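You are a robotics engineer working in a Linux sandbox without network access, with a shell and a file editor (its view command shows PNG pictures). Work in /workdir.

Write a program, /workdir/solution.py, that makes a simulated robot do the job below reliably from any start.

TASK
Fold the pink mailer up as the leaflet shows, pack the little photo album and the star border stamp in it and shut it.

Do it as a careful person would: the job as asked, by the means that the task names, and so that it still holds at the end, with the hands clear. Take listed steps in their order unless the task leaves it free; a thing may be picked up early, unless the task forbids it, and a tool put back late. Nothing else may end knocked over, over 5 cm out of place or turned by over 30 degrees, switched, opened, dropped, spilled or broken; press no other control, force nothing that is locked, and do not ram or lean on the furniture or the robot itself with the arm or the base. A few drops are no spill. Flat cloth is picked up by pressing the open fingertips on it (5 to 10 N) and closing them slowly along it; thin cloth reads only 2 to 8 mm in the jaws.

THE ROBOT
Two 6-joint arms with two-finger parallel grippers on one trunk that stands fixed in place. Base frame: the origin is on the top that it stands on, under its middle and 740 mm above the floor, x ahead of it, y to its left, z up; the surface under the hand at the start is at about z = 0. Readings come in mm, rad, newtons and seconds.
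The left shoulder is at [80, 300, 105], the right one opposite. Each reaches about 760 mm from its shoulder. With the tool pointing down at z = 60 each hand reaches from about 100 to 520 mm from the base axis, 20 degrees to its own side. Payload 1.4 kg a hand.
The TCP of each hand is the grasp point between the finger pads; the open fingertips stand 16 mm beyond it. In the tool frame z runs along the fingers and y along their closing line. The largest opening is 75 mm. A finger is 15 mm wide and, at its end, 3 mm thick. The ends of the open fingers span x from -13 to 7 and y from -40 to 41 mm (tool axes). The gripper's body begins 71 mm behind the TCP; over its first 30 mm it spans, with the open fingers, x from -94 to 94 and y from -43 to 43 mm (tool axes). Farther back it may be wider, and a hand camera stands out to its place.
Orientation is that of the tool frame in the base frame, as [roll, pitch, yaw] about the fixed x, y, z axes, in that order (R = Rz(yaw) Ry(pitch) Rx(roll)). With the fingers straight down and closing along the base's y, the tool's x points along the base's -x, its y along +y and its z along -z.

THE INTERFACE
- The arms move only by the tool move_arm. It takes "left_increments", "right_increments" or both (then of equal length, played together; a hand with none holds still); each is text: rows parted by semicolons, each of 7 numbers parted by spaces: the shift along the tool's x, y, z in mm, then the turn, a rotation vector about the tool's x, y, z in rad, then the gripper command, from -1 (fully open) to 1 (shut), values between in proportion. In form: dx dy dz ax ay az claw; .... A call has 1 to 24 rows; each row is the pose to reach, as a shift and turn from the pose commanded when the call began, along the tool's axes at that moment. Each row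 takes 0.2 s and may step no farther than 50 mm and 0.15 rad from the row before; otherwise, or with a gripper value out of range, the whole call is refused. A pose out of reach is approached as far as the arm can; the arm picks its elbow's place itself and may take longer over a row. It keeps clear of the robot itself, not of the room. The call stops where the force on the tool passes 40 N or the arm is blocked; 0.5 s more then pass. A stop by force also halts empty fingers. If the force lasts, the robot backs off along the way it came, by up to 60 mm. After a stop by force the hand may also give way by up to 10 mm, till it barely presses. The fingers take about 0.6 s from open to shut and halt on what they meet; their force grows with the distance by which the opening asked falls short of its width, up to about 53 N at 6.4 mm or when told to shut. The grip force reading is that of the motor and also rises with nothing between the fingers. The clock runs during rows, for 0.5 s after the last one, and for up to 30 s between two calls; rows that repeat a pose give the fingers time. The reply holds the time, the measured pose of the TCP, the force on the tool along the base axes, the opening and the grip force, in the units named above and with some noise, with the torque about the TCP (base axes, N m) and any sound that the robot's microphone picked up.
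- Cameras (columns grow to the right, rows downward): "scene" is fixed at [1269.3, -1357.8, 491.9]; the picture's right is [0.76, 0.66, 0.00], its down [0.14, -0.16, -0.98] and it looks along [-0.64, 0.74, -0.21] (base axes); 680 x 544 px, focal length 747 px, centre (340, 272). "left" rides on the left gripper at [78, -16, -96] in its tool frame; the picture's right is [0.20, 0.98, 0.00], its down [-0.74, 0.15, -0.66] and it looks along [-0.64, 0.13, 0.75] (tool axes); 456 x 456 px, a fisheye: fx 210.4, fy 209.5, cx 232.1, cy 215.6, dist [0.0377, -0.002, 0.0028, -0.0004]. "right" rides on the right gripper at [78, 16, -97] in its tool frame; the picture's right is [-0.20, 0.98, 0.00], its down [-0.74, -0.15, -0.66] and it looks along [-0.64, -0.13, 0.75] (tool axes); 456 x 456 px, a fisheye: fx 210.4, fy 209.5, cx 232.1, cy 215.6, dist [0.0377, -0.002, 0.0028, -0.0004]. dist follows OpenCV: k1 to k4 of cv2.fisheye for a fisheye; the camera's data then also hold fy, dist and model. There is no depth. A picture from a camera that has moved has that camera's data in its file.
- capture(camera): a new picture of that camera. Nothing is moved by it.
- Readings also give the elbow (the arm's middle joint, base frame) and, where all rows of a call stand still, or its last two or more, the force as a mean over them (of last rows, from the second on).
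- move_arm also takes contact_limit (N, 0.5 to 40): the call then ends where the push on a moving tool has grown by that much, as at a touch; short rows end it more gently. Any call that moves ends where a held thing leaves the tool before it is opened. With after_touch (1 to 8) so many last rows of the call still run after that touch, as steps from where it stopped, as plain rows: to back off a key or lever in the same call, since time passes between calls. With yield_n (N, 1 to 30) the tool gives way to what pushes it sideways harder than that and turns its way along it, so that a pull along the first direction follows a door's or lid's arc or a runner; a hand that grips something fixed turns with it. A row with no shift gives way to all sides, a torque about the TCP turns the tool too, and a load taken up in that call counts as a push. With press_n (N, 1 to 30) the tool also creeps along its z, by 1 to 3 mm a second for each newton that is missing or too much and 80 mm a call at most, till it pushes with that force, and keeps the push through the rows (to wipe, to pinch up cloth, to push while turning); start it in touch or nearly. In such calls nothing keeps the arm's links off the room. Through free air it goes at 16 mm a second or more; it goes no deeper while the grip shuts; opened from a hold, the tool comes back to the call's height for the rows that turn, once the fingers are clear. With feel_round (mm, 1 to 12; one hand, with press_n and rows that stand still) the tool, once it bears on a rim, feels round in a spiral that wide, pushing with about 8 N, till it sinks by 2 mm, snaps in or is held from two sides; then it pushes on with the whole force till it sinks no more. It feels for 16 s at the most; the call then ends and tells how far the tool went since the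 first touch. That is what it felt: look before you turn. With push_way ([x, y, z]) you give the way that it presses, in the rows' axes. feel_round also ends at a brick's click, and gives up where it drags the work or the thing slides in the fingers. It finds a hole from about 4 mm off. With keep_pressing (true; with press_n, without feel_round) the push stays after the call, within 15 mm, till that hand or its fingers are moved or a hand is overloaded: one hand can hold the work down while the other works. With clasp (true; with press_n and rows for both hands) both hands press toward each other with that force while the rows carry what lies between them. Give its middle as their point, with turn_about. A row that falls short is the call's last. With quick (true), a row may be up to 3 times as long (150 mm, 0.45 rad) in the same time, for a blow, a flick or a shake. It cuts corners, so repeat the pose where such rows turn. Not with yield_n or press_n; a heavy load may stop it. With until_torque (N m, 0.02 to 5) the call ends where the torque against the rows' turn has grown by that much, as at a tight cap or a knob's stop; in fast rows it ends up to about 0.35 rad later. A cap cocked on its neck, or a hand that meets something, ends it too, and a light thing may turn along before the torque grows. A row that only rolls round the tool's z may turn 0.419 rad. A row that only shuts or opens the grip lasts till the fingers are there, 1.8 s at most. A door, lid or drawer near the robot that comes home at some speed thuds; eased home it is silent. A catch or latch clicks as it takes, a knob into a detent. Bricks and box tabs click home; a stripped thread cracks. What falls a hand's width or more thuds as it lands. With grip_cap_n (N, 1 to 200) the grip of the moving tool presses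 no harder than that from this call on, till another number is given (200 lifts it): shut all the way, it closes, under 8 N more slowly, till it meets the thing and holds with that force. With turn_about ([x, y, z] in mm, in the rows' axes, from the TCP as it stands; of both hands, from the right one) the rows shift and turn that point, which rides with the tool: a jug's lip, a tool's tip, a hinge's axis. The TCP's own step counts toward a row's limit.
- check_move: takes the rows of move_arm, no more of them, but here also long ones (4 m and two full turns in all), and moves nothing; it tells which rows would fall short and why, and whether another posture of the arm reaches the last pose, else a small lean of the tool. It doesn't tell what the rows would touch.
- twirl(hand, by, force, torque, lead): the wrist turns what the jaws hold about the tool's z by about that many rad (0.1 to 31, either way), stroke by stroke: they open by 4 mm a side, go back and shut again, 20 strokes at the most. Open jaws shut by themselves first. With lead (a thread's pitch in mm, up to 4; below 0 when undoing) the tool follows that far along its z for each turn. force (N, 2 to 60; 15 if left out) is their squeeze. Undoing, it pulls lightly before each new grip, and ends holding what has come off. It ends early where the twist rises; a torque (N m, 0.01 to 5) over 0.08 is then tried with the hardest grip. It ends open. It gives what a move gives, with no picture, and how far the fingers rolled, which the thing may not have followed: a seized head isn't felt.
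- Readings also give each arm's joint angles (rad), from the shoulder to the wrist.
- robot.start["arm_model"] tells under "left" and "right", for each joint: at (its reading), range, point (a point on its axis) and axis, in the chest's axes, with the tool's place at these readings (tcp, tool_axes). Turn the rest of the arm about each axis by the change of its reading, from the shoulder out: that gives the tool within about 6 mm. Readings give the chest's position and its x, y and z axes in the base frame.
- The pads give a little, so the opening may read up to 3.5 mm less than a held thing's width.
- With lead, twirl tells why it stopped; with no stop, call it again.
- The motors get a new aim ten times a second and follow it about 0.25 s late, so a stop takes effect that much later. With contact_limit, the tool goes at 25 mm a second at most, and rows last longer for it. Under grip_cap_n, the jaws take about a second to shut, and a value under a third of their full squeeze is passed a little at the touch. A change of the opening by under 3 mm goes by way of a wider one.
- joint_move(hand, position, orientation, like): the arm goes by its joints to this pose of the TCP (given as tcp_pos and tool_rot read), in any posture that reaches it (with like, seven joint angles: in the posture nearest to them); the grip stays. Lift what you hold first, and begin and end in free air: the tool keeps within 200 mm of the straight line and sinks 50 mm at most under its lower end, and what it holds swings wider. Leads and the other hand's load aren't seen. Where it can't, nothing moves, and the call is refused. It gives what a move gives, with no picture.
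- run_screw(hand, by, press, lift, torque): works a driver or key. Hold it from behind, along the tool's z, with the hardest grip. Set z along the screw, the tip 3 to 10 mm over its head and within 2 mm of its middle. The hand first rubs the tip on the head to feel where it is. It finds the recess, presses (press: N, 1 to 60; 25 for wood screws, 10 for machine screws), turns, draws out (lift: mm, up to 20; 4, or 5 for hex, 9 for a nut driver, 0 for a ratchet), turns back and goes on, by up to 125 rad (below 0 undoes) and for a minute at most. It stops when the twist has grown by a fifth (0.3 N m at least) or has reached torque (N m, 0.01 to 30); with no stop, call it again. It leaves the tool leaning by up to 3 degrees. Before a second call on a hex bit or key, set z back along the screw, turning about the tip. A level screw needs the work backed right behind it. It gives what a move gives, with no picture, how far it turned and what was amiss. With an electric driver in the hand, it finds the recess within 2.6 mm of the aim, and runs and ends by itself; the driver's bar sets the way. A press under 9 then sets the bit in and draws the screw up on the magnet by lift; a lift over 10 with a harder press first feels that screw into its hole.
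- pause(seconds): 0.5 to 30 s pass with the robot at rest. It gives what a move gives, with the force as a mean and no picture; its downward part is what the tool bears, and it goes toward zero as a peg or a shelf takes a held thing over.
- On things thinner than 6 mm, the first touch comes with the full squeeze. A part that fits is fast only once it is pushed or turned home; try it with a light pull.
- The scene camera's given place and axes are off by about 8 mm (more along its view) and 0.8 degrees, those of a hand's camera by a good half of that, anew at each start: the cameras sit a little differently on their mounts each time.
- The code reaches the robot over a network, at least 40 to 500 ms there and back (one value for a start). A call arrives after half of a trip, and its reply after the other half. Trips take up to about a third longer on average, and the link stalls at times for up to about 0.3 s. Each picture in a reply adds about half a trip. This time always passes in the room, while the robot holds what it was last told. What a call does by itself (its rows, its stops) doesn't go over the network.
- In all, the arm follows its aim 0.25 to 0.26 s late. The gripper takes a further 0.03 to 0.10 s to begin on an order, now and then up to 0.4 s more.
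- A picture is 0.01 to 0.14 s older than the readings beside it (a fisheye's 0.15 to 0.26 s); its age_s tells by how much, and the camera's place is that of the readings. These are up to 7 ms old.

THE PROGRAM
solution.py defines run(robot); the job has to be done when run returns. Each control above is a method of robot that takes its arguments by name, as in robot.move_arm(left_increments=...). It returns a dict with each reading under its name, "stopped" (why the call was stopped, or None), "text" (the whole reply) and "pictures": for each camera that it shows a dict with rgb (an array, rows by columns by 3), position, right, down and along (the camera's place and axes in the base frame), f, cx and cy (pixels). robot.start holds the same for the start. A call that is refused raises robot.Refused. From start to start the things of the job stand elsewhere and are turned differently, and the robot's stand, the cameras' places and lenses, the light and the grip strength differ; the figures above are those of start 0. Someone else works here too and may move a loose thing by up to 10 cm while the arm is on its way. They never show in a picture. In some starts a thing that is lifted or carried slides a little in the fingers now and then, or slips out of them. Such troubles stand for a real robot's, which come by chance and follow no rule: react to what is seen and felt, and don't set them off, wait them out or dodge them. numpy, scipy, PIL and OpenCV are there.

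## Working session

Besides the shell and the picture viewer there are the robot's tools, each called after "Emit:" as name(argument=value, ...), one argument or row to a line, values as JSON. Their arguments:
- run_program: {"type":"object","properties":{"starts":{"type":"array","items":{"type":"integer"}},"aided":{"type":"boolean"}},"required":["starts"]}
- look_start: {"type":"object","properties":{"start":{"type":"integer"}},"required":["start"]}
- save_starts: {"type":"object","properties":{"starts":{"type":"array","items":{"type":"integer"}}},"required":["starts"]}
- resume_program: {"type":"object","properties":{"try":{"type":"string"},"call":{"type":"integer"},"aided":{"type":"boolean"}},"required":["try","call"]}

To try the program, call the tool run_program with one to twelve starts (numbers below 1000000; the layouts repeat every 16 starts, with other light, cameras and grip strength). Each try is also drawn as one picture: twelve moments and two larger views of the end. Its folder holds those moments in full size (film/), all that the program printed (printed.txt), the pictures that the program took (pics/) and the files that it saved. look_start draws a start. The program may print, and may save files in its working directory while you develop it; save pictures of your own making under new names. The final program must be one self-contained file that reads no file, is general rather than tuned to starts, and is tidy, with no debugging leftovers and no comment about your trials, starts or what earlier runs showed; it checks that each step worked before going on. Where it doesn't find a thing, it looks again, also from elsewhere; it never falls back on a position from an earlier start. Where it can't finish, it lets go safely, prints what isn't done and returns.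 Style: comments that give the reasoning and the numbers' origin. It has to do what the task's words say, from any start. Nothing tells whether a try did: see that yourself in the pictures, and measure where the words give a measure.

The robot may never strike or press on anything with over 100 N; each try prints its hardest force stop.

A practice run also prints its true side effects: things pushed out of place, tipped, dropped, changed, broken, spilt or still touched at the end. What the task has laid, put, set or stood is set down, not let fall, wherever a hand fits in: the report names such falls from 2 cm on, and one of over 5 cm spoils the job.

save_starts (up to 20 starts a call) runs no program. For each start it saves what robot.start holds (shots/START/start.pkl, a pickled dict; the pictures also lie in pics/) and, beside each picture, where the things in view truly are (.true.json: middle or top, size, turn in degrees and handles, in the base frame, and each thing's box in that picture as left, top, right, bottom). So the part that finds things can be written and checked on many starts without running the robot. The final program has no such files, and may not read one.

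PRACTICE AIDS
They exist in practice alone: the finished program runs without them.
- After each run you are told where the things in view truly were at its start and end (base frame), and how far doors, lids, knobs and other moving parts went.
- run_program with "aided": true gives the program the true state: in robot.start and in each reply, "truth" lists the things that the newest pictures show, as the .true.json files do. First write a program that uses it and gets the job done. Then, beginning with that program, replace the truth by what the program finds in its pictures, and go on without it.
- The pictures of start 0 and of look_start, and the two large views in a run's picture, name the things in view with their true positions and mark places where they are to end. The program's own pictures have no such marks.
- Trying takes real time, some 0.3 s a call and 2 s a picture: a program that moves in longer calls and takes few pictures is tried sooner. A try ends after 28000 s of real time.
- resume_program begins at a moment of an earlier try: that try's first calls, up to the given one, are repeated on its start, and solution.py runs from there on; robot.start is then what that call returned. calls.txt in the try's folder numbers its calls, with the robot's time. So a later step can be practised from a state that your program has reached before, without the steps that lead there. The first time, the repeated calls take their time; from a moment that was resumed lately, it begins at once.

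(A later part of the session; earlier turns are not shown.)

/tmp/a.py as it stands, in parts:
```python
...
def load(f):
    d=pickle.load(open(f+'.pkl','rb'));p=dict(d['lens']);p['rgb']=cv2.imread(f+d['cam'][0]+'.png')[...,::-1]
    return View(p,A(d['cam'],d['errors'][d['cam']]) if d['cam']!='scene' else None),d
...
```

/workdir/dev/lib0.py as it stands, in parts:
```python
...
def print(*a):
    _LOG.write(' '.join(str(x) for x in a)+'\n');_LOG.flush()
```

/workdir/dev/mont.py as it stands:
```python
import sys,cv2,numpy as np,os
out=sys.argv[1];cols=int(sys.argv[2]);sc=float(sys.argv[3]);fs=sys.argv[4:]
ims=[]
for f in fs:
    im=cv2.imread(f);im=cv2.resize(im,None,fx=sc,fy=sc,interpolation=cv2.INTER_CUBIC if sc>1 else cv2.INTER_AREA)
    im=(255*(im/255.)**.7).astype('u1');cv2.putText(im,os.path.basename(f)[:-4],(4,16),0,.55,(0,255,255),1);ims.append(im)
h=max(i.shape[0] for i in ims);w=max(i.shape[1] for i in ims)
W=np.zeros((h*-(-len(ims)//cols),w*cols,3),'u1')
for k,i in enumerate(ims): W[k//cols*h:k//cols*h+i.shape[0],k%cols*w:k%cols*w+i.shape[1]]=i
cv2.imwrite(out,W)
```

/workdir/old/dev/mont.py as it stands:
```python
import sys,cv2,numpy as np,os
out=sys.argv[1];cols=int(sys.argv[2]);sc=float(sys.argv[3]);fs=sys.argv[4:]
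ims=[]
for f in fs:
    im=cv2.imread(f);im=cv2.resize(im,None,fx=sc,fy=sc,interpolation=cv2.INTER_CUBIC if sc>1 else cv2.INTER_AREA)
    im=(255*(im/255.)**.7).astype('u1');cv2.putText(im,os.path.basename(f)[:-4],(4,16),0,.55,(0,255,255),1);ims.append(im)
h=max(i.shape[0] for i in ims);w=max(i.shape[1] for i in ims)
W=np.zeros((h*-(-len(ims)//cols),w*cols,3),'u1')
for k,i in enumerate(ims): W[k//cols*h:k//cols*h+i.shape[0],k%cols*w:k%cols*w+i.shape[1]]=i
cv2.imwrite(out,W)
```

```bash
cd /workdir && python3 - <<'E'
import pickle,glob,collections
R=pickle.load(open(glob.glob('runs/072*/R.pkl')[0],'rb'))
for r in(95,115,135,160):
  for a in(0,30,60,90,120,150):
    o=collections.defaultdict(list)
    for k,v in R.items():
        if k[:2]==(r,a) and v=='ok': o['h%d o%d t%d'%(k[2]//180,k[4],k[5])].append(k[3])
    print(r,a,' '.join('%s:%s'%(k.replace(' ',''),'all' if len(v)==5 else ','.join(map(str,v))) for k,v in o.items()))
print([v for v in R.values() if len(v)>3][::90])
E
python3 dev/mont.py /tmp/m.png 2 1 $(ls runs/071_start63/v*r.png | tail -2 | head -1) $(ls runs/071_start63/v*s.png | tail -1)
```

```text
95 0 
95 30 h0o0t0:15 h0o38t0:15
95 60 h0o0t17:0,-12 h0o38t0:0,-12,15,30 h0o38t17:0,-12 h0o0t0:15,30
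95 90 h0o38t0:15,30 h0o0t0:42 h1o0t0:30,42
95 120 h1o0t17:0,-12 h1o38t17:0,-12 h1o0t0:15 h1o38t0:30
95 150 
115 0 h0o38t0:15
115 30 h0o0t0:0,15 h0o38t0:0,-12,15
115 60 h0o0t0:0,15,30 h0o0t17:0,-12 h0o38t0:0,-12,15,30 h0o38t17:0,-12 h1o38t17:15,30 h1o0t17:30
115 90 h0o0t0:all h0o38t0:all h0o38t17:0 h1o0t0:all h1o38t0:all h1o38t17:15,30,42
115 120 h0o38t17:15,30,42 h1o0t0:0,15,30 h1o0t17:0,-12 h1o38t0:0,-12,15,30 h1o38t17:0,-12
115 150 h1o38t0:15
135 0 h0o38t0:15
135 30 h0o0t0:0,-12,15 h0o38t0:0,-12,15
135 60 h0o0t0:0,-12,15,30 h0o0t17:0,-12 h0o38t0:0,-12,15,30 h0o38t17:0,-12 h1o0t0:0,15 h1o0t17:15,30,42 h1o38t0:15,30,42 h1o38t17:15,30,42
135 90 h0o0t0:all h0o0t17:0,15 h0o38t0:all h0o38t17:0,-12,15 h1o0t0:all h1o0t17:0,15 h1o38t0:all h1o38t17:15,30,42
135 120 h0o0t0:0,15,30,42 h0o0t17:15,30,42 h0o38t0:15,30,42 h0o38t17:15,30,42 h1o0t0:0,-12,15,30 h1o0t17:0,-12 h1o38t0:0,-12,15,30 h1o38t17:0,-12
135 150 h1o38t0:0,15
160 0 h0o38t0:0,15 h0o0t0:15
160 30 h0o0t0:0,-12,15 h0o38t0:0,-12,15
160 60 h0o0t0:0,-12,15,30 h0o0t17:0,-12 h0o38t0:0,-12,15,30 h0o38t17:0,-12 h1o0t0:0,15,30,42 h1o0t17:15,30,42 h1o38t0:15,30,42 h1o38t17:15,30,42
160 90 h0o0t0:all h0o0t17:0,15,30 h0o38t0:all h0o38t17:0,-12,15 h1o0t0:all h1o0t17:0,15,30 h1o38t0:all h1o38t17:0,15,30,42
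160 120 h0o0t0:0,15,30,42 h0o0t17:15,30,42 h0o38t0:15,30,42 h0o38t17:15,30,42 h1o0t0:0,-12,15,30 h1o0t17:0,-12 h1o38t0:0,-12,15,30 h1o38t17:0,-12
160 150 h1o38t0:0,-12,15 h1o0t0:15
["left hand would fall short: row 4, 5 (row 4: the arm would meet the robot's body; short by 24.0 mm and 0.0 rad; no clear posture reaches the last pose from here; it does with the tool turned by [0.367, 0.367, 0.0] rad about the base axes)", "left hand would fall short: row 7, 8, 9 (row 7: the arm would meet the robot's body; short by 3.0 mm and 0.105 rad; no clear posture reaches the last pose from here; it does with the tool turned by [-0.087, 0.489, -0.192] rad about the base axes)"]
```

View /tmp/m.png

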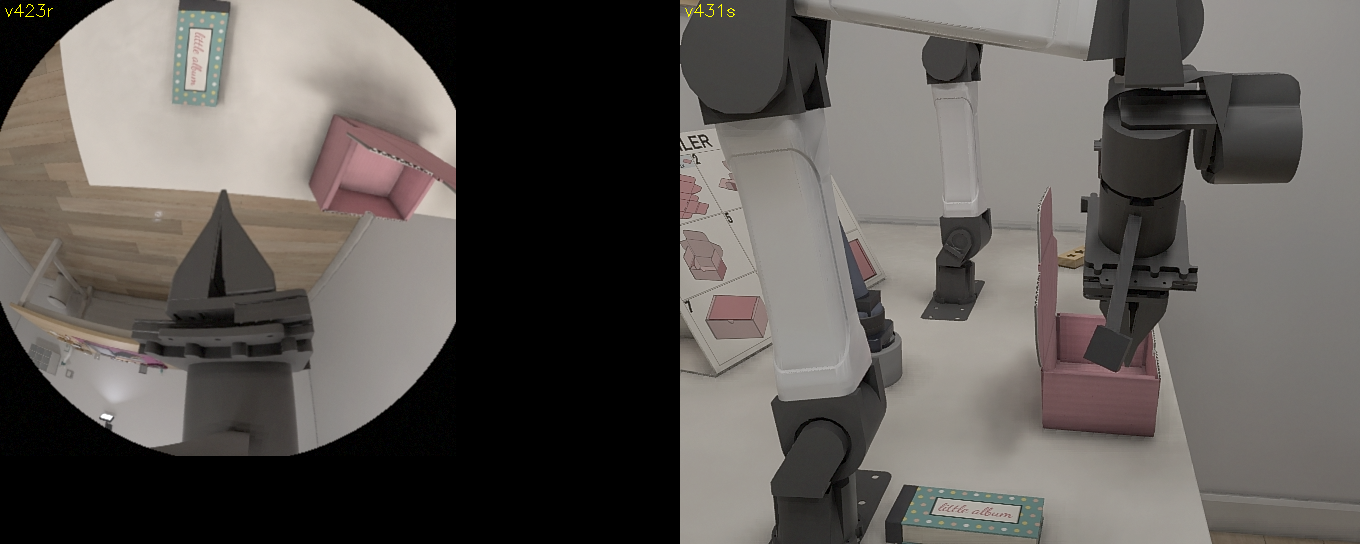

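```bash
cd /workdir && wc -l src/*.py && cat src/i_things.py
```

```text
  138 src/a_core.py
  232 src/b_robot.py
  150 src/c_flat.py
   39 src/d_box.py
   59 src/e_items.py
  171 src/f_fit.py
  116 src/g_job.py
   81 src/h_ready.py
  207 src/i_things.py
  158 src/j_walls.py
  171 src/k_sides.py
  138 src/l_lid.py
   67 src/w_run.py
 1727 total


# ---------------------------------------------------------------- handling the things to pack

# It takes a thing's own shape and colours to correlate this well; shadows and other things don't.
MATCH = 0.54
# The fingertips' height over a held thing's underside; it keeps the gripper clear of the mailer's walls.
GRIP_HEIGHT = 8


def breadth(place):
    """How far to the side the upright gripper, with its half sizes of 94 and 43 mm, reaches at a thing."""
    return abs(place[1]) + (abs(rz(place[2])) @ (94, 43, 0))[1]


def find(job, item):
    """Look down beside the place where the blank lay, each hand on its own side."""
    for x, aside in ((220, 360), (300, 470), (300, 240), (150, 450)):
        for hand in job.hands[::-1] if item is ALBUM else job.hands:
            way = vec(x, aside + max(-130, hand.side * job.middle), 0) - ARM_FOOT
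            outward = rz(np.degrees(np.arctan2(way[1], way[0])))
            # From here all shows up to the arm's foot; any nearer, the camera would meet the upper arm.
            hand.travel(*hand.at(ARM_FOOT + outward @ (220, 0, 150), outward @ DOWN, where=BASE))
            score, place = item.search(hand.picture())
            if score > MATCH:
                job.places[item] = place
                # The folding itself takes 390 mm to each side.
                job.room.setdefault(item, max(390, breadth(place) + 20))
                return
    raise Failed("the %s isn't to be seen" % item.name)


def hand_for(job, item):
    if item not in job.places:
        find(job, item)
    return job.nearer_hand(job.places[item][1])


def grasp_pose(place, grasp, height, opening):
    """The pose at a thing; a grasp is a half turn or none, a lean away from the camera, and a tilt to the right."""
    half_turn, lean, tilt = grasp
    frame = rz(place[2] + half_turn)
    # The pads widen toward the heel, so their middle is 8 mm from that of the fingers' end.
    return vec(*place[:2], height) + frame @ (-8, 0, 0), rx(tilt) @ frame @ across(0, lean), opening


def choose_grasp(hand, place, tilt=0):
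    """Without a lean if it can be; close to the arm's foot the camera needs one to clear the shoulder."""
    def joints(grasp):
        return inverse(hand.side, *grasp_pose(place, grasp, 70, WIDE)[:2])

    for slant in ((0, tilt), (-12, tilt), (0, 0), (15, 0), (30, 0)):
        for grasp in sorted(((0, *slant), (180, *slant)), key=lambda grasp: abs(joints(grasp)[5])):
            if ((JOINT_LOW + 0.1 < joints(grasp)) & (joints(grasp) < JOINT_HIGH - 0.1)).all() and hand.reaches(
                    *hand.arc(*grasp_pose(place, grasp, 70, WIDE)), grasp_pose(place, grasp, 0, WIDE)):
                return grasp
    raise Failed("the hand can't get at it")


def draw_in(job, hand, item, length):
    """Bring a thing inward with a tilted hand, which needs no more room than its own fingers do."""
    place, opening = job.places[item], item.size[1] + 20
    # At 17 degrees across the thing, both fingers still meet its sides.
    grasp = choose_grasp(hand, place, hand.side * (17 + 10 * abs(sin(place[2]))))
    hand.travel(*grasp_pose(place, grasp, 70, opening))
    hand.move(grasp_pose(place, grasp, 20, opening), step=15)
    height = hand.feel_down(30) - 1
    hand.move(grasp_pose(place, grasp, height, 0), rest=3, grip_cap_n=30)
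    job.places[item] = nearer = place + length * unit((HOME - place) * (1, 1, 0))
    hand.move(grasp_pose(place, grasp, height + 8, 0), grasp_pose(nearer, grasp, height + 8, 0),
              grasp_pose(nearer, grasp, height + 1, 0), step=15)
    let_go_of(hand, item)


def pick_up(job, hand, item):
    """Pick a thing up from the table, and tell the grasp's half turn and lean."""
    # Somebody may move it, so it has to show twice at the same place, with the hand right above it.
    for tries in range(6):
        # What has been moved outward may now lie by a wall.
        excess = breadth(job.places[item]) - job.room[item]
        if excess > 0:
            draw_in(job, hand, item, excess + 35)
        grasp = choose_grasp(hand, job.places[item])
        hand.travel(*grasp_pose(job.places[item], grasp, 70, WIDE))
        score, place = item.search(hand.picture(), job.places[item], (190, 190))
        if score < MATCH:
            raise Failed("the %s isn't where it was" % item.name)
        half_turns = 180 * round((place[2] - job.places[item][2]) / 180)
        off, job.places[item] = place - job.places[item] - (0, 0, half_turns), place
        grasp = grasp[0] - half_turns, *grasp[1:]
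        if tries and (abs(off) < 4).all():
            break
    else:
        raise Failed("the %s doesn't lie still" % item.name)
    hand.move(grasp_pose(place, grasp, 30, WIDE), step=25)
    hand.move(grasp_pose(place, grasp, 12, WIDE), step=9)
    height = hand.feel_down(30) + GRIP_HEIGHT
    hand.move(grasp_pose(place, grasp, height, WIDE), grasp_pose(place, grasp, height, 0), rest=3, grip_cap_n=30)
    check_held(hand, item)
    hand.load = item
    hand.move(grasp_pose(place, grasp, height + 15, 0), step=12)
    return grasp[:2]


def check_held(hand, item):
    if abs(hand.gap() - item.size[1]) > 5:
        raise Failed("the %s isn't between the fingers" % item.name)


def let_go_of(hand, item):
    """Open by only 5 mm a side, which fits inside the mailer, and go straight up."""
    tip, axes = hand.aim()
    hand.load, opening = None, item.size[1] + 10
    hand.move((tip, axes, opening), (tip, axes, opening), (tip + (0, 0, 70), axes, opening),
              step=24, rest=2, grip_cap_n=200)


def set_aside(job, hand, item, lean):
    """Set the held thing down clear of the blank, where that lies and where it will be folded."""
    place = vec(250, hand.side * (max(272, 250 + hand.side * job.where[1]) + item.size[1] / 2), 0)
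    hand.move(*hand.arc(*grasp_pose(place, (0, lean, 0), 24, 0)), step=25)
    check_held(hand, item)
    hand.move(grasp_pose(place, (0, lean, 0), hand.feel_down(36), 0))
    let_go_of(hand, item)
    job.places[item] = place


def make_room(job, item):
    """Move a thing that lies in the way of the folding."""
    hand = hand_for(job, item)
    x, y, angle = job.places[item]
    half = abs(rz(angle)) @ item.size / 2
    # The fingers pass low to 245 mm from the middle, and farther ahead the gripper does to 335 mm.
    if abs(y) - half[1] < (350 if x + half[0] > 312 else 265):
        set_aside(job, hand, item, pick_up(job, hand, item)[1])
    hand.wait()


def seen_inside(job, hand, item, floor):
    """Where a thing lies lengthwise in the mailer, in the mailer's frame, or None."""
    # A shadow looks like the album's dark spine, so only the way round that it was put in is tried.
    angles = job.where[2] + job.brought[item] + np.arange(-16, 17, 8)
    score, place = item.search(hand.picture(), job.where, (110, 110), floor, angles)
    x, y, _ = job.inside(place)
    return vec(x, hand.side * y) if score > MATCH and abs(x) < 30 and abs(y) < 35 else None


def leave_mailer(hand):
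    hand.move(hand.at((15, 60, 130), along(10), WIDE))
    hand.wait()


def lay_in(job, hand, item, floor):
    """Pick a thing up, carry it over the side wall and set it down in the mailer."""
    hand.other.wait()
    half_turn, lean = pick_up(job, hand, item)
    # A leaning hand doesn't fit between the walls, so the thing is taken anew where the hand can be upright.
    if lean:
        set_aside(job, hand, item, lean)
        half_turn, lean = pick_up(job, hand, item)
    # It is carried low, as it may slip, and rises only to pass 14 mm above the wall.
    axes = along(-lean)
    hand.move(*hand.arc(*hand.at((15, 205, 24), axes)), step=25)
    job.look(hand.other, {}, outlooks=(WAITING, *OUTLOOKS))
    hand.other.wait()
    check_held(hand, item)
    job.brought[item] = half_turn - 90 * hand.side
    hand.move(*[hand.at(point, axes) for point in ((5, 185, 88), (-2, 30, 88), (-2, 8, 88))], step=25, rest=2)
    hand.move(hand.at((-2, 8, floor + GRIP_HEIGHT + 6), axes), step=15)
    check_held(hand, item)
    hand.move(hand.at((-2, 8, hand.feel_down(20)), axes))
    let_go_of(hand, item)


def centre(hand, item, floor, place):
    """Grip a thing that lies in the mailer, and slide it to the middle."""
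    opening, z = item.size[1] + 12, floor + GRIP_HEIGHT + 4
    hand.move(*[hand.at((*place + (0, 8), height), along(), opening) for height in (90, 90, z)], step=15)
    hand.move(hand.at((*place + (0, 8), z), along()), rest=3, grip_cap_n=30)
    check_held(hand, item)
    hand.move(hand.at((-2, 8, z + 1), along()), step=5, rest=2)
    let_go_of(hand, item)


def pack(job, item, floor):
    """Lay a thing into the middle of the mailer, along its length, on what reaches up to this height."""
    hand = job.right if item is ALBUM else job.left
    hand.other.wait()
    job.look(hand, {})
    if item in job.brought:
        hand.travel(*hand.at((0, 8, 100), along(), WIDE))
        if seen_inside(job, hand, item, floor) is None:
            del job.brought[item]
            leave_mailer(hand)
    if item not in job.brought:
        hand.wait()
        hand = hand_for(job, item)
        lay_in(job, hand, item, floor)
    for _ in range(3):
        place = seen_inside(job, hand, item, floor)
        if place is None:
            break
        # The flap and the wings will come down 44 and 68 mm from the middle, at the nearest.
        if (abs(place) + item.size[1::-1] / 2 < (44, 68)).all():
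            return leave_mailer(hand)
        centre(hand, item, floor, place)
    raise Failed("the %s doesn't lie in the middle of the mailer" % item.name)
```

```bash
cd /workdir && cat src/w_run.py src/g_job.py && cat dev/x.py && cat dev/mk.sh
```

```text
# ---------------------------------------------------------------- the job

def plan(job):
    """The steps in the leaflet's order."""
    return [("find the mailer", survey),
            ("clear the album out of the way", make_room, ALBUM),
            ("clear the stamp out of the way", make_room, STAMP),
            ("lay the blank ready", settle),
            ("fold the front wall up", lift_front),
            ("fold the back wall up", start_back),
            ("crease the back wall", crease_back),
            ("fold the right ears in", fold_ears, job.right),
            ("fold and lock the right wall", fold_side, job.right),
            ("fold the left ears in", fold_ears, job.left),
            ("fold and lock the left wall", fold_side, job.left),
            ("pack the album", pack, ALBUM, CARD),
            ("pack the stamp", pack, STAMP, CARD + ALBUM.size[2]),
            ("fold the right wing", fold_wing, job.right),
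            ("fold the left wing", fold_wing, job.left),
            ("shut the lid", shut_lid)]


def clear_hands(job):
    """Set down or let go of whatever the hands hold, and take them away from the mailer."""
    for hand in job.hands:
        item, hand.load, hand.hold = hand.load, None, None
        if item:
            with suppress(Failed):
                check_held(hand, item)
                tip, axes = hand.pose()
                hand.move((vec(*tip[:2], 95), axes, 0))
                hand.move(hand.at((0, 250, 95), along(), where=HOME))
                set_aside(job, hand, item, 0)
        if job.where is not None and (hand.pose()[0][2] < 90 or hand.local()[0][1] < 170):
            # The way back may end at the robot's own body; the hand is then clear enough to go on.
            with suppress(Failed):
                hand.withdraw(max(40, hand.opening, min(WIDE, hand.gap() + 10)))
    for hand in job.hands:
        hand.wait()


def attempt(job, step, *arguments):
    """Each step begins with a look at how things stand, so a step that went wrong can be begun again."""
    for tries_left in reversed(range(8)):
        try:
            return step(job, *arguments)
        except Failed as failure:
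            print("Trouble: %s." % failure)
            job.places.clear()
            clear_hands(job)
            if not tries_left or isinstance(failure, Blocked):
                raise


def run(robot):
    job = Job(robot)
    steps = plan(job)
    while steps:
        try:
            attempt(job, *steps[0][1:])
        except Failed as failure:
            print("Stopped, as %s. Not done: %s." % (failure, "; ".join(step[0] for step in steps)))
            return
        steps.pop(0)
    print("The mailer is folded, packed and shut.")


# ---------------------------------------------------------------- hands at the mailer

# Poses at the mailer are written for the left hand in the mailer's frame; the right one mirrors them.

def across(tilt=0, lean=0):
    """Fingers that close along y, the hand tilted to its own side and leaning to the front (degrees)."""
    return rx(-tilt) @ ry(lean) @ DOWN


def along(tilt=0, lean=0):
    """The same for fingers that close along x; the camera is then on the hand's own side."""
    return ry(lean) @ rx(-tilt) @ rz(-90) @ DOWN


def rear_pad(opening):
    """The end of the rear (or, across, of the inner) finger in tool axes."""
    return vec(0, -opening / 2, 0)


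# Two places to look from, clear of the standing lid and of a hand on the front wall, and one to wait at.
OUTLOOKS = (((20, 85, 130), along(20)), ((25, 45, 185), along(22)))
WAITING = (20, 228, 140), along(30)
BESIDE = ((30, 150, 130), along(30)), WAITING
# The base frame as a place, and the place for the mailer at which both arms reach all that they must.
BASE, HOME = vec(0, 0, 0), vec(280, 0, 0)


class Hand(Arm):
    def __init__(self, job, name):
        super().__init__(job.link, name)
        self.job, self.mirror = job, np.diag([1.0, self.side, 1.0])
        # The axes with which it pins the mailer to the table by the front wall, if it does.
        self.hold = None
        # The thing that it carries, if any.
        self.load = None

    def at(self, point, axes, opening=0, part=(0, 0, 0), push=None, where=None):
        """The pose that has this part of the tool at this point, pushing with this force."""
        where = self.job.where if where is None else where
        frame = rz(where[2]) @ self.mirror
        pose = vec(*where[:2], 0) + frame @ (point - axes @ part), frame @ axes @ self.mirror
        return (*(pose if push is None else pushing(self.side, *pose, frame @ push)), opening)

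    def local(self):
        """Where the hand is, as point and axes for at()."""
        (tip, axes), frame = self.pose(), rz(self.job.where[2]) @ self.mirror
        return frame.T @ (tip - vec(*self.job.where[:2], 0)), frame.T @ axes @ self.mirror

    def wait(self):
        self.travel(*self.at(*WAITING, where=HOME))

    def withdraw(self, opening=40):
        """Stop pushing, open, and back out along the fingers."""
        tip, axes = self.pose()
        self.move((tip, axes, self.opening), (tip, axes, opening), (tip - 85 * axes[:, 2], axes, opening),
                  grip_cap_n=200)

    def check_pinch(self, what):
        # The pads give a little, so the 3 mm card reads less than that.
        if not 0.8 < self.gap() < 5:
            raise Failed("%s isn't between the fingers" % what)

    def bear_on(self, point, axes, opening, force):
        """From just above this point, feel for the card with the toes and press on it."""
        self.move(self.at(vec(*point) + (0, 0, 9), axes, opening, TOE), step=25)
        tip, _ = self.aim()
        sunk = tip[2] - self.feel_down(30) + 2
        self.move(self.at(vec(*point) + (0, 0, 9 - sunk), axes, opening, TOE, (0, 0, -force)), step=5)

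    def carry(self, where):
        """Take the pinched mailer to another place, just clear of the table."""
        point, axes = self.local()
        self.move(self.at(point + (0, 0, 6), axes), self.at(point + (0, 0, 6), axes, where=where),
                  self.at(point, axes, where=where), step=15, swing=0.06)
        self.job.where = where


class Job:
    """What is known of the mailer and the things to pack."""

    def __init__(self, robot):
        self.link = Link(robot)
        self.hands = self.left, self.right = [Hand(self, name) for name in HANDS]
        self.left.other, self.right.other = self.right, self.left
        # The mailer's place, the y at which it lay at first, and its creases' angles.
        self.where, self.middle, self.angles = None, None, {}
        # The sides whose inner wall has been rolled over, and those whose tabs have clicked.
        self.rolled, self.locked = set(), set()
        # The things' places on the table, and the turn of those that have been carried over the mailer's wall.
        self.places, self.brought = {}, {}
        # How far to the side there is room for the gripper, going by where each thing lay at first.
        self.room = {}

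    def nearer_hand(self, y):
        return self.left if y > 0 else self.right

    def inside(self, place):
        """A place in the mailer's frame."""
        return rz(-self.where[2]) @ (place - self.where)

    def dwell(self, seconds):
        self.link.call("pause", seconds=seconds)

    def look(self, hand, unknown, doubt=25, outlooks=OUTLOOKS):
        """Measure the mailer's place and the unknown angles, each within its range."""
        for span in (doubt, 120):
            for outlook in outlooks:
                hand.travel(*hand.at(*outlook))
                where, angles, support = fit_mailer(hand.picture(), self.where, self.angles, unknown, span)
                # At 0.4, seven in ten of the borders' points lie on an end of the pink.
                if support > 0.4:
                    self.where, self.angles = where, angles
                    return angles
        raise Failed("the mailer doesn't look as it should")
D.trace=['roll_over','nudge_back']
wrap('draw_in',lambda r,j,h,i,l:st(h,'drawn %s'%j.places[i]))
#!/bin/bash
# usage: [M=RUNNO_startN:k] [LAST=k] [RETRY=1] dev/mk.sh [extra files]
cd /workdir; cat src/[a-w]_*.py dev/dbg.py "$@" > solution.py
if [ -n "$M" ]; then F=$(ls runs/${M%:*}*/mark_${M#*:}.pkl | head -1); echo "STATE='$(base64 -w0 $F)'" >> solution.py; python3 -c "import pickle;print('$F call',pickle.load(open('$F','rb'))['n'])"; else echo "STATE=None" >> solution.py; fi
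echo "LAST=${LAST:-99};RETRY=${RETRY:-0}" >> solution.py
python3 -c "import ast;ast.parse(open('solution.py').read())"; date
```

```bash
cd /workdir && cat src/a_core.py src/b_robot.py src/e_items.py
```

```text
"""Fold the pink mailer, pack the photo album and the stamp in it, and shut it.

The order is the leaflet's: front and back walls, ears, side walls with their inner walls rolled
over till the tabs click, then the two things, then the lid's wings and flap, and the lid.

The arms' readings are off by more than the work allows, so each arm is first calibrated against
the flat blank. From then on the mailer is a model of hinged panels, which is fitted to the hand
cameras' pictures before and after each step.

Lengths are in mm, forces in N, and angles in degrees but for the joints' and the rows' (rad). The
mailer's frame lies on the table in the middle of its base: x to the front wall, y to the left.
A place is x, y and a turn about z. Points at the mailer follow from the panels' sizes in PANELS,
with room added for the fingers, the gripper and its camera.
"""
import re
from contextlib import suppress

import cv2
import numpy as np
from scipy.ndimage import map_coordinates
from scipy.optimize import least_squares
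from scipy.spatial.transform import Rotation

HANDS = ("left", "right")
SIDE = {"left": 1, "right": -1}


class Failed(Exception):
    """A step did not work."""


class Stopped(Failed):
    """The force on a hand has ended a move."""


class Blocked(Failed):
    """An arm has met the room. Another try would only meet it again."""


# ---------------------------------------------------------------- geometry

def vec(*values):
    return np.array(values, float)


def unit(vectors):
    return vectors / (np.linalg.norm(vectors, axis=-1, keepdims=True) + 1e-9)


def dot(a, b):
    return (a * b).sum(-1)


def turn(vector):
    """Rotation matrix of a rotation vector in rad."""
    return cv2.Rodrigues(np.asarray(vector, float))[0]


def turn_of(matrix):
    return Rotation.from_matrix(matrix).as_rotvec()


def rx(degrees):
    return turn([np.radians(degrees), 0, 0])


def ry(degrees):
    return turn([0, np.radians(degrees), 0])


def rz(degrees):
    return turn([0, 0, np.radians(degrees)])


def sin(degrees):
    return np.sin(np.radians(degrees))


def cos(degrees):
    return np.cos(np.radians(degrees))


def nearest_rotation(matrix):
    u, _, v = np.linalg.svd(matrix)
    return u @ v


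# The tool's axes with the fingers straight down, closing along y.
DOWN = np.diag([-1.0, 1.0, -1.0])


# ---------------------------------------------------------------- the arms

# Lengths between the joint axes, and the joints' ranges, as robot.start["arm_model"] gives them.
ARM_FOOT, SHOULDER_OUT, SHOULDER_UP = vec(60, 300, 0), 20.0, 105.0
UPPER_ARM, FOREARM, FOREARM_BEND, WRIST_LINK = 264.0, 252.3, 0.2402, 74.0
WRIST_TO_TCP = vec(44.2, 0, 166.3)
JOINT_LOW = vec(-2.583, -1.535, 0.035, -1.535, 0.035, -2.059)
JOINT_HIGH = vec(3.019, 2.059, 3.054, 1.535, 3.106, 2.059)
# All poses below are those of the middle of the fingers' end, 16 mm beyond the TCP.
TCP_TO_TIP = vec(0, 0, 16)


def forward(side, q):
    """Fingertip position and tool axes at six joint angles."""
    plane = turn([0, 0, -side * q[0]])
    slopes = vec(q[1], q[1] + q[2] - FOREARM_BEND, q[1] + q[2] + q[3])
    lengths = vec(UPPER_ARM, FOREARM, WRIST_LINK)
    wrist = ARM_FOOT * (1, side, 1) + plane @ vec(
        SHOULDER_OUT + lengths @ np.sin(slopes), 0, SHOULDER_UP + lengths @ np.cos(slopes))
    axes = (plane @ turn([0, slopes[2] - np.pi, 0]) @ turn([side * (q[4] - np.pi / 2), 0, 0])
            @ turn([0, 0, side * q[5]]) @ DOWN)
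    return wrist + axes @ (WRIST_TO_TCP + TCP_TO_TIP), axes


def inverse(side, tip, axes):
    """Joint angles, elbow up, for a fingertip pose; out of reach the arm is stretched."""
    wrist = tip - axes @ (WRIST_TO_TCP + TCP_TO_TIP) - ARM_FOOT * (1, side, 1)
    bearing = np.arctan2(wrist[1], wrist[0])
    local = turn([0, 0, -bearing]) @ axes @ DOWN
    pitch = np.arctan2(local[0, 2], local[2, 2]) + np.pi
    lean, roll = -np.arcsin(local[1, 2]), np.arctan2(local[1, 0], local[1, 1])
    out = np.hypot(*wrist[:2]) - SHOULDER_OUT - WRIST_LINK * np.sin(pitch)
    up = wrist[2] - SHOULDER_UP - WRIST_LINK * np.cos(pitch)
    bend = np.arccos(np.clip((out ** 2 + up ** 2 - UPPER_ARM ** 2 - FOREARM ** 2)
                             / (2 * UPPER_ARM * FOREARM), -1, 1))
    shoulder = np.arctan2(out, up) - np.arctan2(FOREARM * np.sin(bend), UPPER_ARM + FOREARM * np.cos(bend))
    elbow = bend + FOREARM_BEND
    return vec(-side * bearing, shoulder, elbow, pitch - shoulder - elbow, np.pi / 2 + side * lean, side * roll)


def gravity_load(side, q):
    """Rough torque of the arm's weight on each joint in N m; the joints give in proportion."""
    def energy(a):
        slopes = vec(a[1], a[1] + a[2] - FOREARM_BEND, a[1] + a[2] + a[3])
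        # Weight times lever of all that each link carries, for links of about 1 kg each.
        return vec(7.8, 4.7, 1.05) @ np.cos(slopes) + 0.5 * forward(side, a)[1][2, 2]
    return np.array([(energy(q) - energy(q + step)) / 1e-4 for step in 1e-4 * np.eye(6)])


# The hand cameras as the interface gives them: place from the fingertip, and right, down, along.
CAMERA_PLACE = {"left": vec(78, -16.3, -112.7), "right": vec(78, 16.3, -112.3)}
CAMERA_AXES = {hand: nearest_rotation(np.array([[side * 0.203, 0.979, 0], [-0.739, side * 0.153, -0.656],
                                                [-0.643, side * 0.133, 0.754]]).T)
               for hand, side in SIDE.items()}
# A finger ends in a chisel edge from tool x = -6 (heel) to 7 (toe, on the camera's side).
TOE = vec(7, 0, 0)
WIDE = 75.0
# Joint stiffness in N m per rad, from the readings' torque against the lag behind the command.
STIFFNESS = vec(350, 400, 350, 14, 13.5, 10)


def pushing(side, tip, axes, force):
    """The pose to command so that the fingertip, held at this pose, pushes with this force."""
    q = inverse(side, tip, axes)
    torque = [(forward(side, q + step)[0] - forward(side, q - step)[0]) @ force / 0.2 for step in 1e-4 * np.eye(6)]
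    return forward(side, q + torque / STIFFNESS)


# The interface's limits for a row, in mm and rad, less what a turn adds to the TCP's step.
LONGEST_ROW = 46, 0.145


def in_steps(begin, way, step, swing):
    """A way through poses (fingertip, tool axes, opening), cut into steps of at most so many mm and rad."""
    rows = [begin]
    for end in way:
        tip, axes, opening = rows[-1]
        shift, twist, grip = end[0] - tip, turn_of(end[1] @ axes.T), end[2] - opening
        count = np.ceil(max(np.linalg.norm(shift) / step, np.linalg.norm(twist) / swing, abs(grip) / 25, 1) - 0.01)
        rows += [(tip + part * shift, turn(part * twist) @ axes, opening + part * grip)
                 for part in np.arange(1, count + 1) / count]
    return rows[1:]


# ---------------------------------------------------------------- pictures and moves

# Pink has more red than its green and blue call for; white, grey, wood and tan have not.
PINK = np.float32([1, -1.7, 0.7])


class View:
    """A hand camera's picture, with the place and axes at which that camera truly is."""

    def __init__(self, picture, arm):
        self.lens, self.arm = picture, arm
        self.rgb = cv2.GaussianBlur(np.asarray(picture["rgb"], np.float32), (0, 0), 0.6)
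        self.bright = self.rgb.mean(2)
        self.pink = self.rgb @ PINK
        # Dark pixels are the robot's own parts or lie outside the picture, and so tell nothing.
        lit = self.bright > 0.42 * np.percentile(self.bright, 95)
        self.votes = np.where(self.pink > 0.2 * self.bright + 3, 1.0, -1.0 * lit)
        camera = nearest_rotation(np.stack([picture[key] for key in ("right", "down", "along")], 1))
        axes = camera @ CAMERA_AXES[arm.name].T
        self.read = vec(*picture["position"]) - axes @ CAMERA_PLACE[arm.name], axes
        tip, axes = arm.true_pose(*self.read)
        self.place, self.axes = tip + axes @ arm.camera_place, axes @ arm.camera_axes

    def shifted(self, shift):
        """The camera's place and axes, moved by three angles and three lengths."""
        if shift is None:
            return self.place, self.axes
        return self.place + shift[3:], turn(np.radians(shift[:3])) @ self.axes

    def pixels(self, points, shift=None):
        """Where points show, by OpenCV's fisheye model."""
        (place, axes), lens = self.shifted(shift), self.lens
        x, y, z = np.moveaxis((points - place) @ axes, -1, 0)
        aside = np.hypot(x, y) + 1e-9
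        angle = np.arctan2(aside, z)
        scale = angle * np.polyval([*lens["dist"][::-1], 1], angle ** 2) / aside
        return np.stack([lens["cx"] + lens["f"] * scale * x, lens["cy"] + lens["fy"] * scale * y], -1)

    def from_above(self, xs, ys, z):
        """The picture as a top view of the plane at this height."""
        grid = np.stack([*np.meshgrid(xs, ys, indexing="ij"), np.full((len(xs), len(ys)), float(z))], -1)
        pixels = self.pixels(grid).astype(np.float32)
        return cv2.remap(self.rgb, pixels[..., 0], pixels[..., 1], cv2.INTER_LINEAR)


def sample(layer, pixels):
    return map_coordinates(layer, [pixels[..., 1], pixels[..., 0]], order=1)


def number_after(words, text, otherwise):
    found = re.search(words + r"s? (\d+)", text)
    return int(found[1]) if found else otherwise


class Link:
    """The robot, its newest readings and the number of clicks that it has heard."""

    def __init__(self, robot):
        self.robot, self.readings, self.clicks, self.arms = robot, dict(robot.start), 0, []

    def call(self, control, **arguments):
        try:
            reply = getattr(self.robot, control)(**arguments)
        except self.robot.Refused as refusal:
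            raise Failed("the robot refused a move: %s" % refusal)
        self.readings.update(reply)
        self.clicks += "".join(re.findall("heard:.*", reply["text"])).count("click")
        return reply


class Arm:
    """Turns readings into true poses, and moves along true poses: (fingertip, tool axes, opening)."""

    def __init__(self, link, name):
        self.link, self.name, self.side = link, name, SIDE[name]
        link.arms.append(self)
        self.set_errors(np.zeros(18))
        # Rows count from the commanded pose, which is known exactly only after a joint move.
        self.sent, self.exact, self.opening = self.read(), False, np.clip(self.gap(), 0, WIDE)

    def set_errors(self, errors):
        """Joint offsets (degrees), give (degrees per N m), camera turn (degrees) and shift (mm)."""
        self.errors, self.offset, self.give = errors, np.radians(errors[:6]), np.radians(errors[6:12])
        self.camera_axes = turn(np.radians(errors[12:15])) @ CAMERA_AXES[self.name]
        self.camera_place = CAMERA_PLACE[self.name] + errors[15:18]

    def true_pose(self, tip, axes):
        """Where the fingertip truly is at a pose that was read or commanded."""
        q = inverse(self.side, tip, axes)
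        return forward(self.side, q + self.offset + self.give * gravity_load(self.side, q))

    def command_for(self, tip, axes):
        """The reverse of true_pose, kept just inside the joints' ranges."""
        q = inverse(self.side, tip, axes)
        q = q - self.offset - self.give * gravity_load(self.side, q)
        return forward(self.side, np.clip(q, JOINT_LOW + 0.02, JOINT_HIGH - 0.02))

    def reading(self, what):
        return self.link.readings[self.name + "_" + what]

    def read(self):
        axes = Rotation.from_euler("xyz", self.reading("tool_rot")).as_matrix()
        return vec(*self.reading("tcp_pos")) + axes @ TCP_TO_TIP, axes

    def pose(self):
        return self.true_pose(*self.read())

    def aim(self):
        return self.true_pose(*self.sent)

    def gap(self):
        return self.reading("opening")

    def picture(self):
        return View(self.link.call("capture", camera=self.name)["pictures"][self.name], self)

    def commands(self, way):
        return [(*self.command_for(tip, axes), opening) for tip, axes, opening in way]

    def move(self, *way, step=35.0, swing=0.13, rest=0, **options):
        """Go through the poses in rows of at most step mm and swing rad, then rest for so many rows."""
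        rows = self.commands(in_steps((*self.aim(), self.opening), [*way, *[way[-1]] * rest], step, swing))
        while rows:
            rows = in_steps((*self.sent, self.opening), rows, *LONGEST_ROW)
            rows = rows[self.play(rows[:24], options):]

    def increments(self, rows):
        """Commanded poses as the rows of move_arm."""
        origin, frame = self.sent
        lines, twist = [], np.zeros(3)
        for tip, axes, opening in rows:
            # Past half a turn, the rotation vector has to go on the way that it began.
            short = turn_of(frame.T @ axes)
            twist = min((short, short - 2 * np.pi * unit(short)), key=lambda option: np.linalg.norm(option - twist))
            row = *frame.T @ (tip - axes @ TCP_TO_TIP - origin) + TCP_TO_TIP, *twist
            lines.append(" ".join("%.5f" % value for value in (*row, np.clip(1 - 2 * opening / WIDE, -1, 1))))
        return {self.name + "_increments": "; ".join(lines)}

    def play(self, rows, options):
        """Send commanded poses and tell how many of them are done."""
        reply = self.link.call("move_arm", **self.increments(rows), **options)
        text, done = reply["text"], len(rows)
        self.sent, unsure = rows[-1][:2], []
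        if reply["stopped"]:
            # A stop sets the commanded poses of both arms to their measured ones.
            done, unsure = number_after("stopped in row", text, done + 1) - 1, self.link.arms
        elif "out of reach" in text:
            done, unsure = number_after("as far as the arm can: row", text, done), [self]
        for arm in unsure:
            arm.sent, arm.exact = arm.read(), False
        done = np.clip(done, 1, len(rows))
        self.opening = rows[done - 1][2]
        # Card that only brushes past both fingers counts as a held thing that has left them.
        if reply["stopped"] and "held thing left" not in text:
            failure = Blocked if "on something outside" in text else Stopped
            raise failure("a move was " + reply["stopped"].split(";")[0])
        # The ways through free air have this much room for a pose that the arm doesn't quite reach.
        if number_after("short by", text, 0) > 14:
            raise Failed("a pose is out of the %s hand's reach" % self.name)
        return done

    def arc(self, tip, axes, opening):
        """A way to this pose on which the joints turn evenly, so that it leads round the arm's foot."""
        begin, end = inverse(self.side, *self.aim()), inverse(self.side, tip, axes)
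        count = int(np.clip(abs(end - begin).max() / 0.2, 0, 20)) + 2
        poses = [forward(self.side, q) for q in np.linspace(begin, end, count)[:-1]] + [(tip, axes)]
        heights = np.linspace(poses[0][0][2], tip[2], count)
        return [(vec(*tip[:2], z), axes, opening) for (tip, axes), z in zip(poses, heights)][1:]

    def reaches(self, *way):
        reply = self.link.call("check_move", **self.increments(self.commands(way)))
        return "every row is in reach" in reply["text"]

    def travel(self, tip, axes, opening):
        """Go to a pose in free air and come to rest there."""
        if np.linalg.norm(tip - self.aim()[0]) > 1:
            self.move(*self.arc(tip, axes, opening), step=44, swing=0.14, rest=2)
        if not self.exact:
            tip, axes = self.sent
            self.link.call("joint_move", hand=self.name, position=(tip - axes @ TCP_TO_TIP).tolist(),
                           orientation=Rotation.from_matrix(axes).as_euler("xyz").tolist())
            self.exact = True

    def feel_down(self, depth):
        """Sink by up to this depth till the fingers bear on something, and tell the fingertip's height there."""
        tip, axes = self.aim()
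        idle = self.reading("contact_force")[2]
        for sunk in np.arange(3, depth, 3):
            self.move((tip - (0, 0, sunk), axes, self.opening))
            force, height = self.reading("contact_force")[2] - idle, self.pose()[0][2]
            # Friction alone can read as such a force, but it doesn't hold the hand above its aim.
            if force > 6 and height > tip[2] - sunk + 1.5:
                # The links bend by 0.13 mm for each newton, which the motors don't read.
                return height + 0.13 * force
        raise Failed("the %s hand felt no table" % self.name)


# ---------------------------------------------------------------- the things to pack

# Only contrasts are compared, so any light grey stands for the table.
TABLE_GREY = 165.0


class Item:
    """A flat block, known by its size in mm and the patches of colour on its top."""

    def __init__(self, name, size, patches):
        self.name, self.size, self.patches = name, size, patches

    def painted(self, angle, cell):
        """Its top view on the table; a patch is its middle's x, its length and width, and its colour."""
        half = abs(rz(angle)[:2, :2]) @ self.size[:2] / 2 + 8
        xs, ys = (cell * np.arange(-int(h / cell), int(h / cell) + 1) for h in half)
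        x, y = np.moveaxis(np.stack(np.meshgrid(xs, ys, indexing="ij"), -1) @ rz(angle)[:2, :2], -1, 0)
        rgb = np.full((*x.shape, 3), TABLE_GREY)
        for middle, length, width, colour in self.patches:
            cover = np.clip(np.minimum(length / 2 - abs(x - middle), width / 2 - abs(y)) / cell + 0.5, 0, 1)
            rgb += cover[..., None] * (colour - rgb)
        return rgb

    def match(self, view, floor, xs, ys, angles):
        """The best correlation on this grid and its place, for the thing lying at the height of floor."""
        cell, seen = xs[1] - xs[0], contrasts(view.from_above(xs, ys, floor + self.size[2]))
        best = -1, None
        for angle in angles:
            model = self.painted(angle, cell)
            # Off the table, anything may show round it.
            mask = np.uint8((model != TABLE_GREY).any(2)) if floor else None
            scores = cv2.matchTemplate(seen, contrasts(model), cv2.TM_CCOEFF_NORMED, mask=mask)
            _, score, _, (j, i) = cv2.minMaxLoc(np.where(abs(scores) <= 1, scores, 0))
            if score > best[0]:
                best = score, vec(xs[i + model.shape[0] // 2], ys[j + model.shape[1] // 2], angle)
        return best

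    def search(self, view, near=(220, 0), span=(330, 820), floor=0, angles=range(0, 360, 8)):
        """How well it matches at best (1 is perfectly), and where: x, y and turn."""
        xs, ys = (middle + np.arange(-half, half, 3) for middle, half in zip(near, span))
        x, y, angle = self.match(view, floor, xs, ys, angles)[1]
        close = np.arange(-85, 86)
        return self.match(view, floor, x + close, y + close, angle + np.arange(-6, 7))


def contrasts(rgb):
    """Brightness and two colour differences as logarithms, so that light and colour cast only add to them."""
    mix = np.float32([[0.3, 3, 0], [0.4, -3, 3], [0.3, 0, -3]])
    return cv2.GaussianBlur(np.log(np.float32(rgb) + 40) @ mix, (0, 0), 0.7)


# Sizes and colours are measured on top views: a teal album with spine and label, a wooden stamp with stars.
ALBUM = Item("album", vec(121, 52, 20),
             [(0, 121, 52, (85, 125, 120)), (-53.5, 14, 52, (40, 38, 40)), (8, 68, 22, (170, 155, 150))])
STAMP = Item("stamp", vec(100, 40, 21),
             [(0, 100, 40, (170, 140, 95)),
              *((x, size, size, (60, 57, 55)) for x, size in ((-34, 13), (0, 16), (34, 13)))])
```

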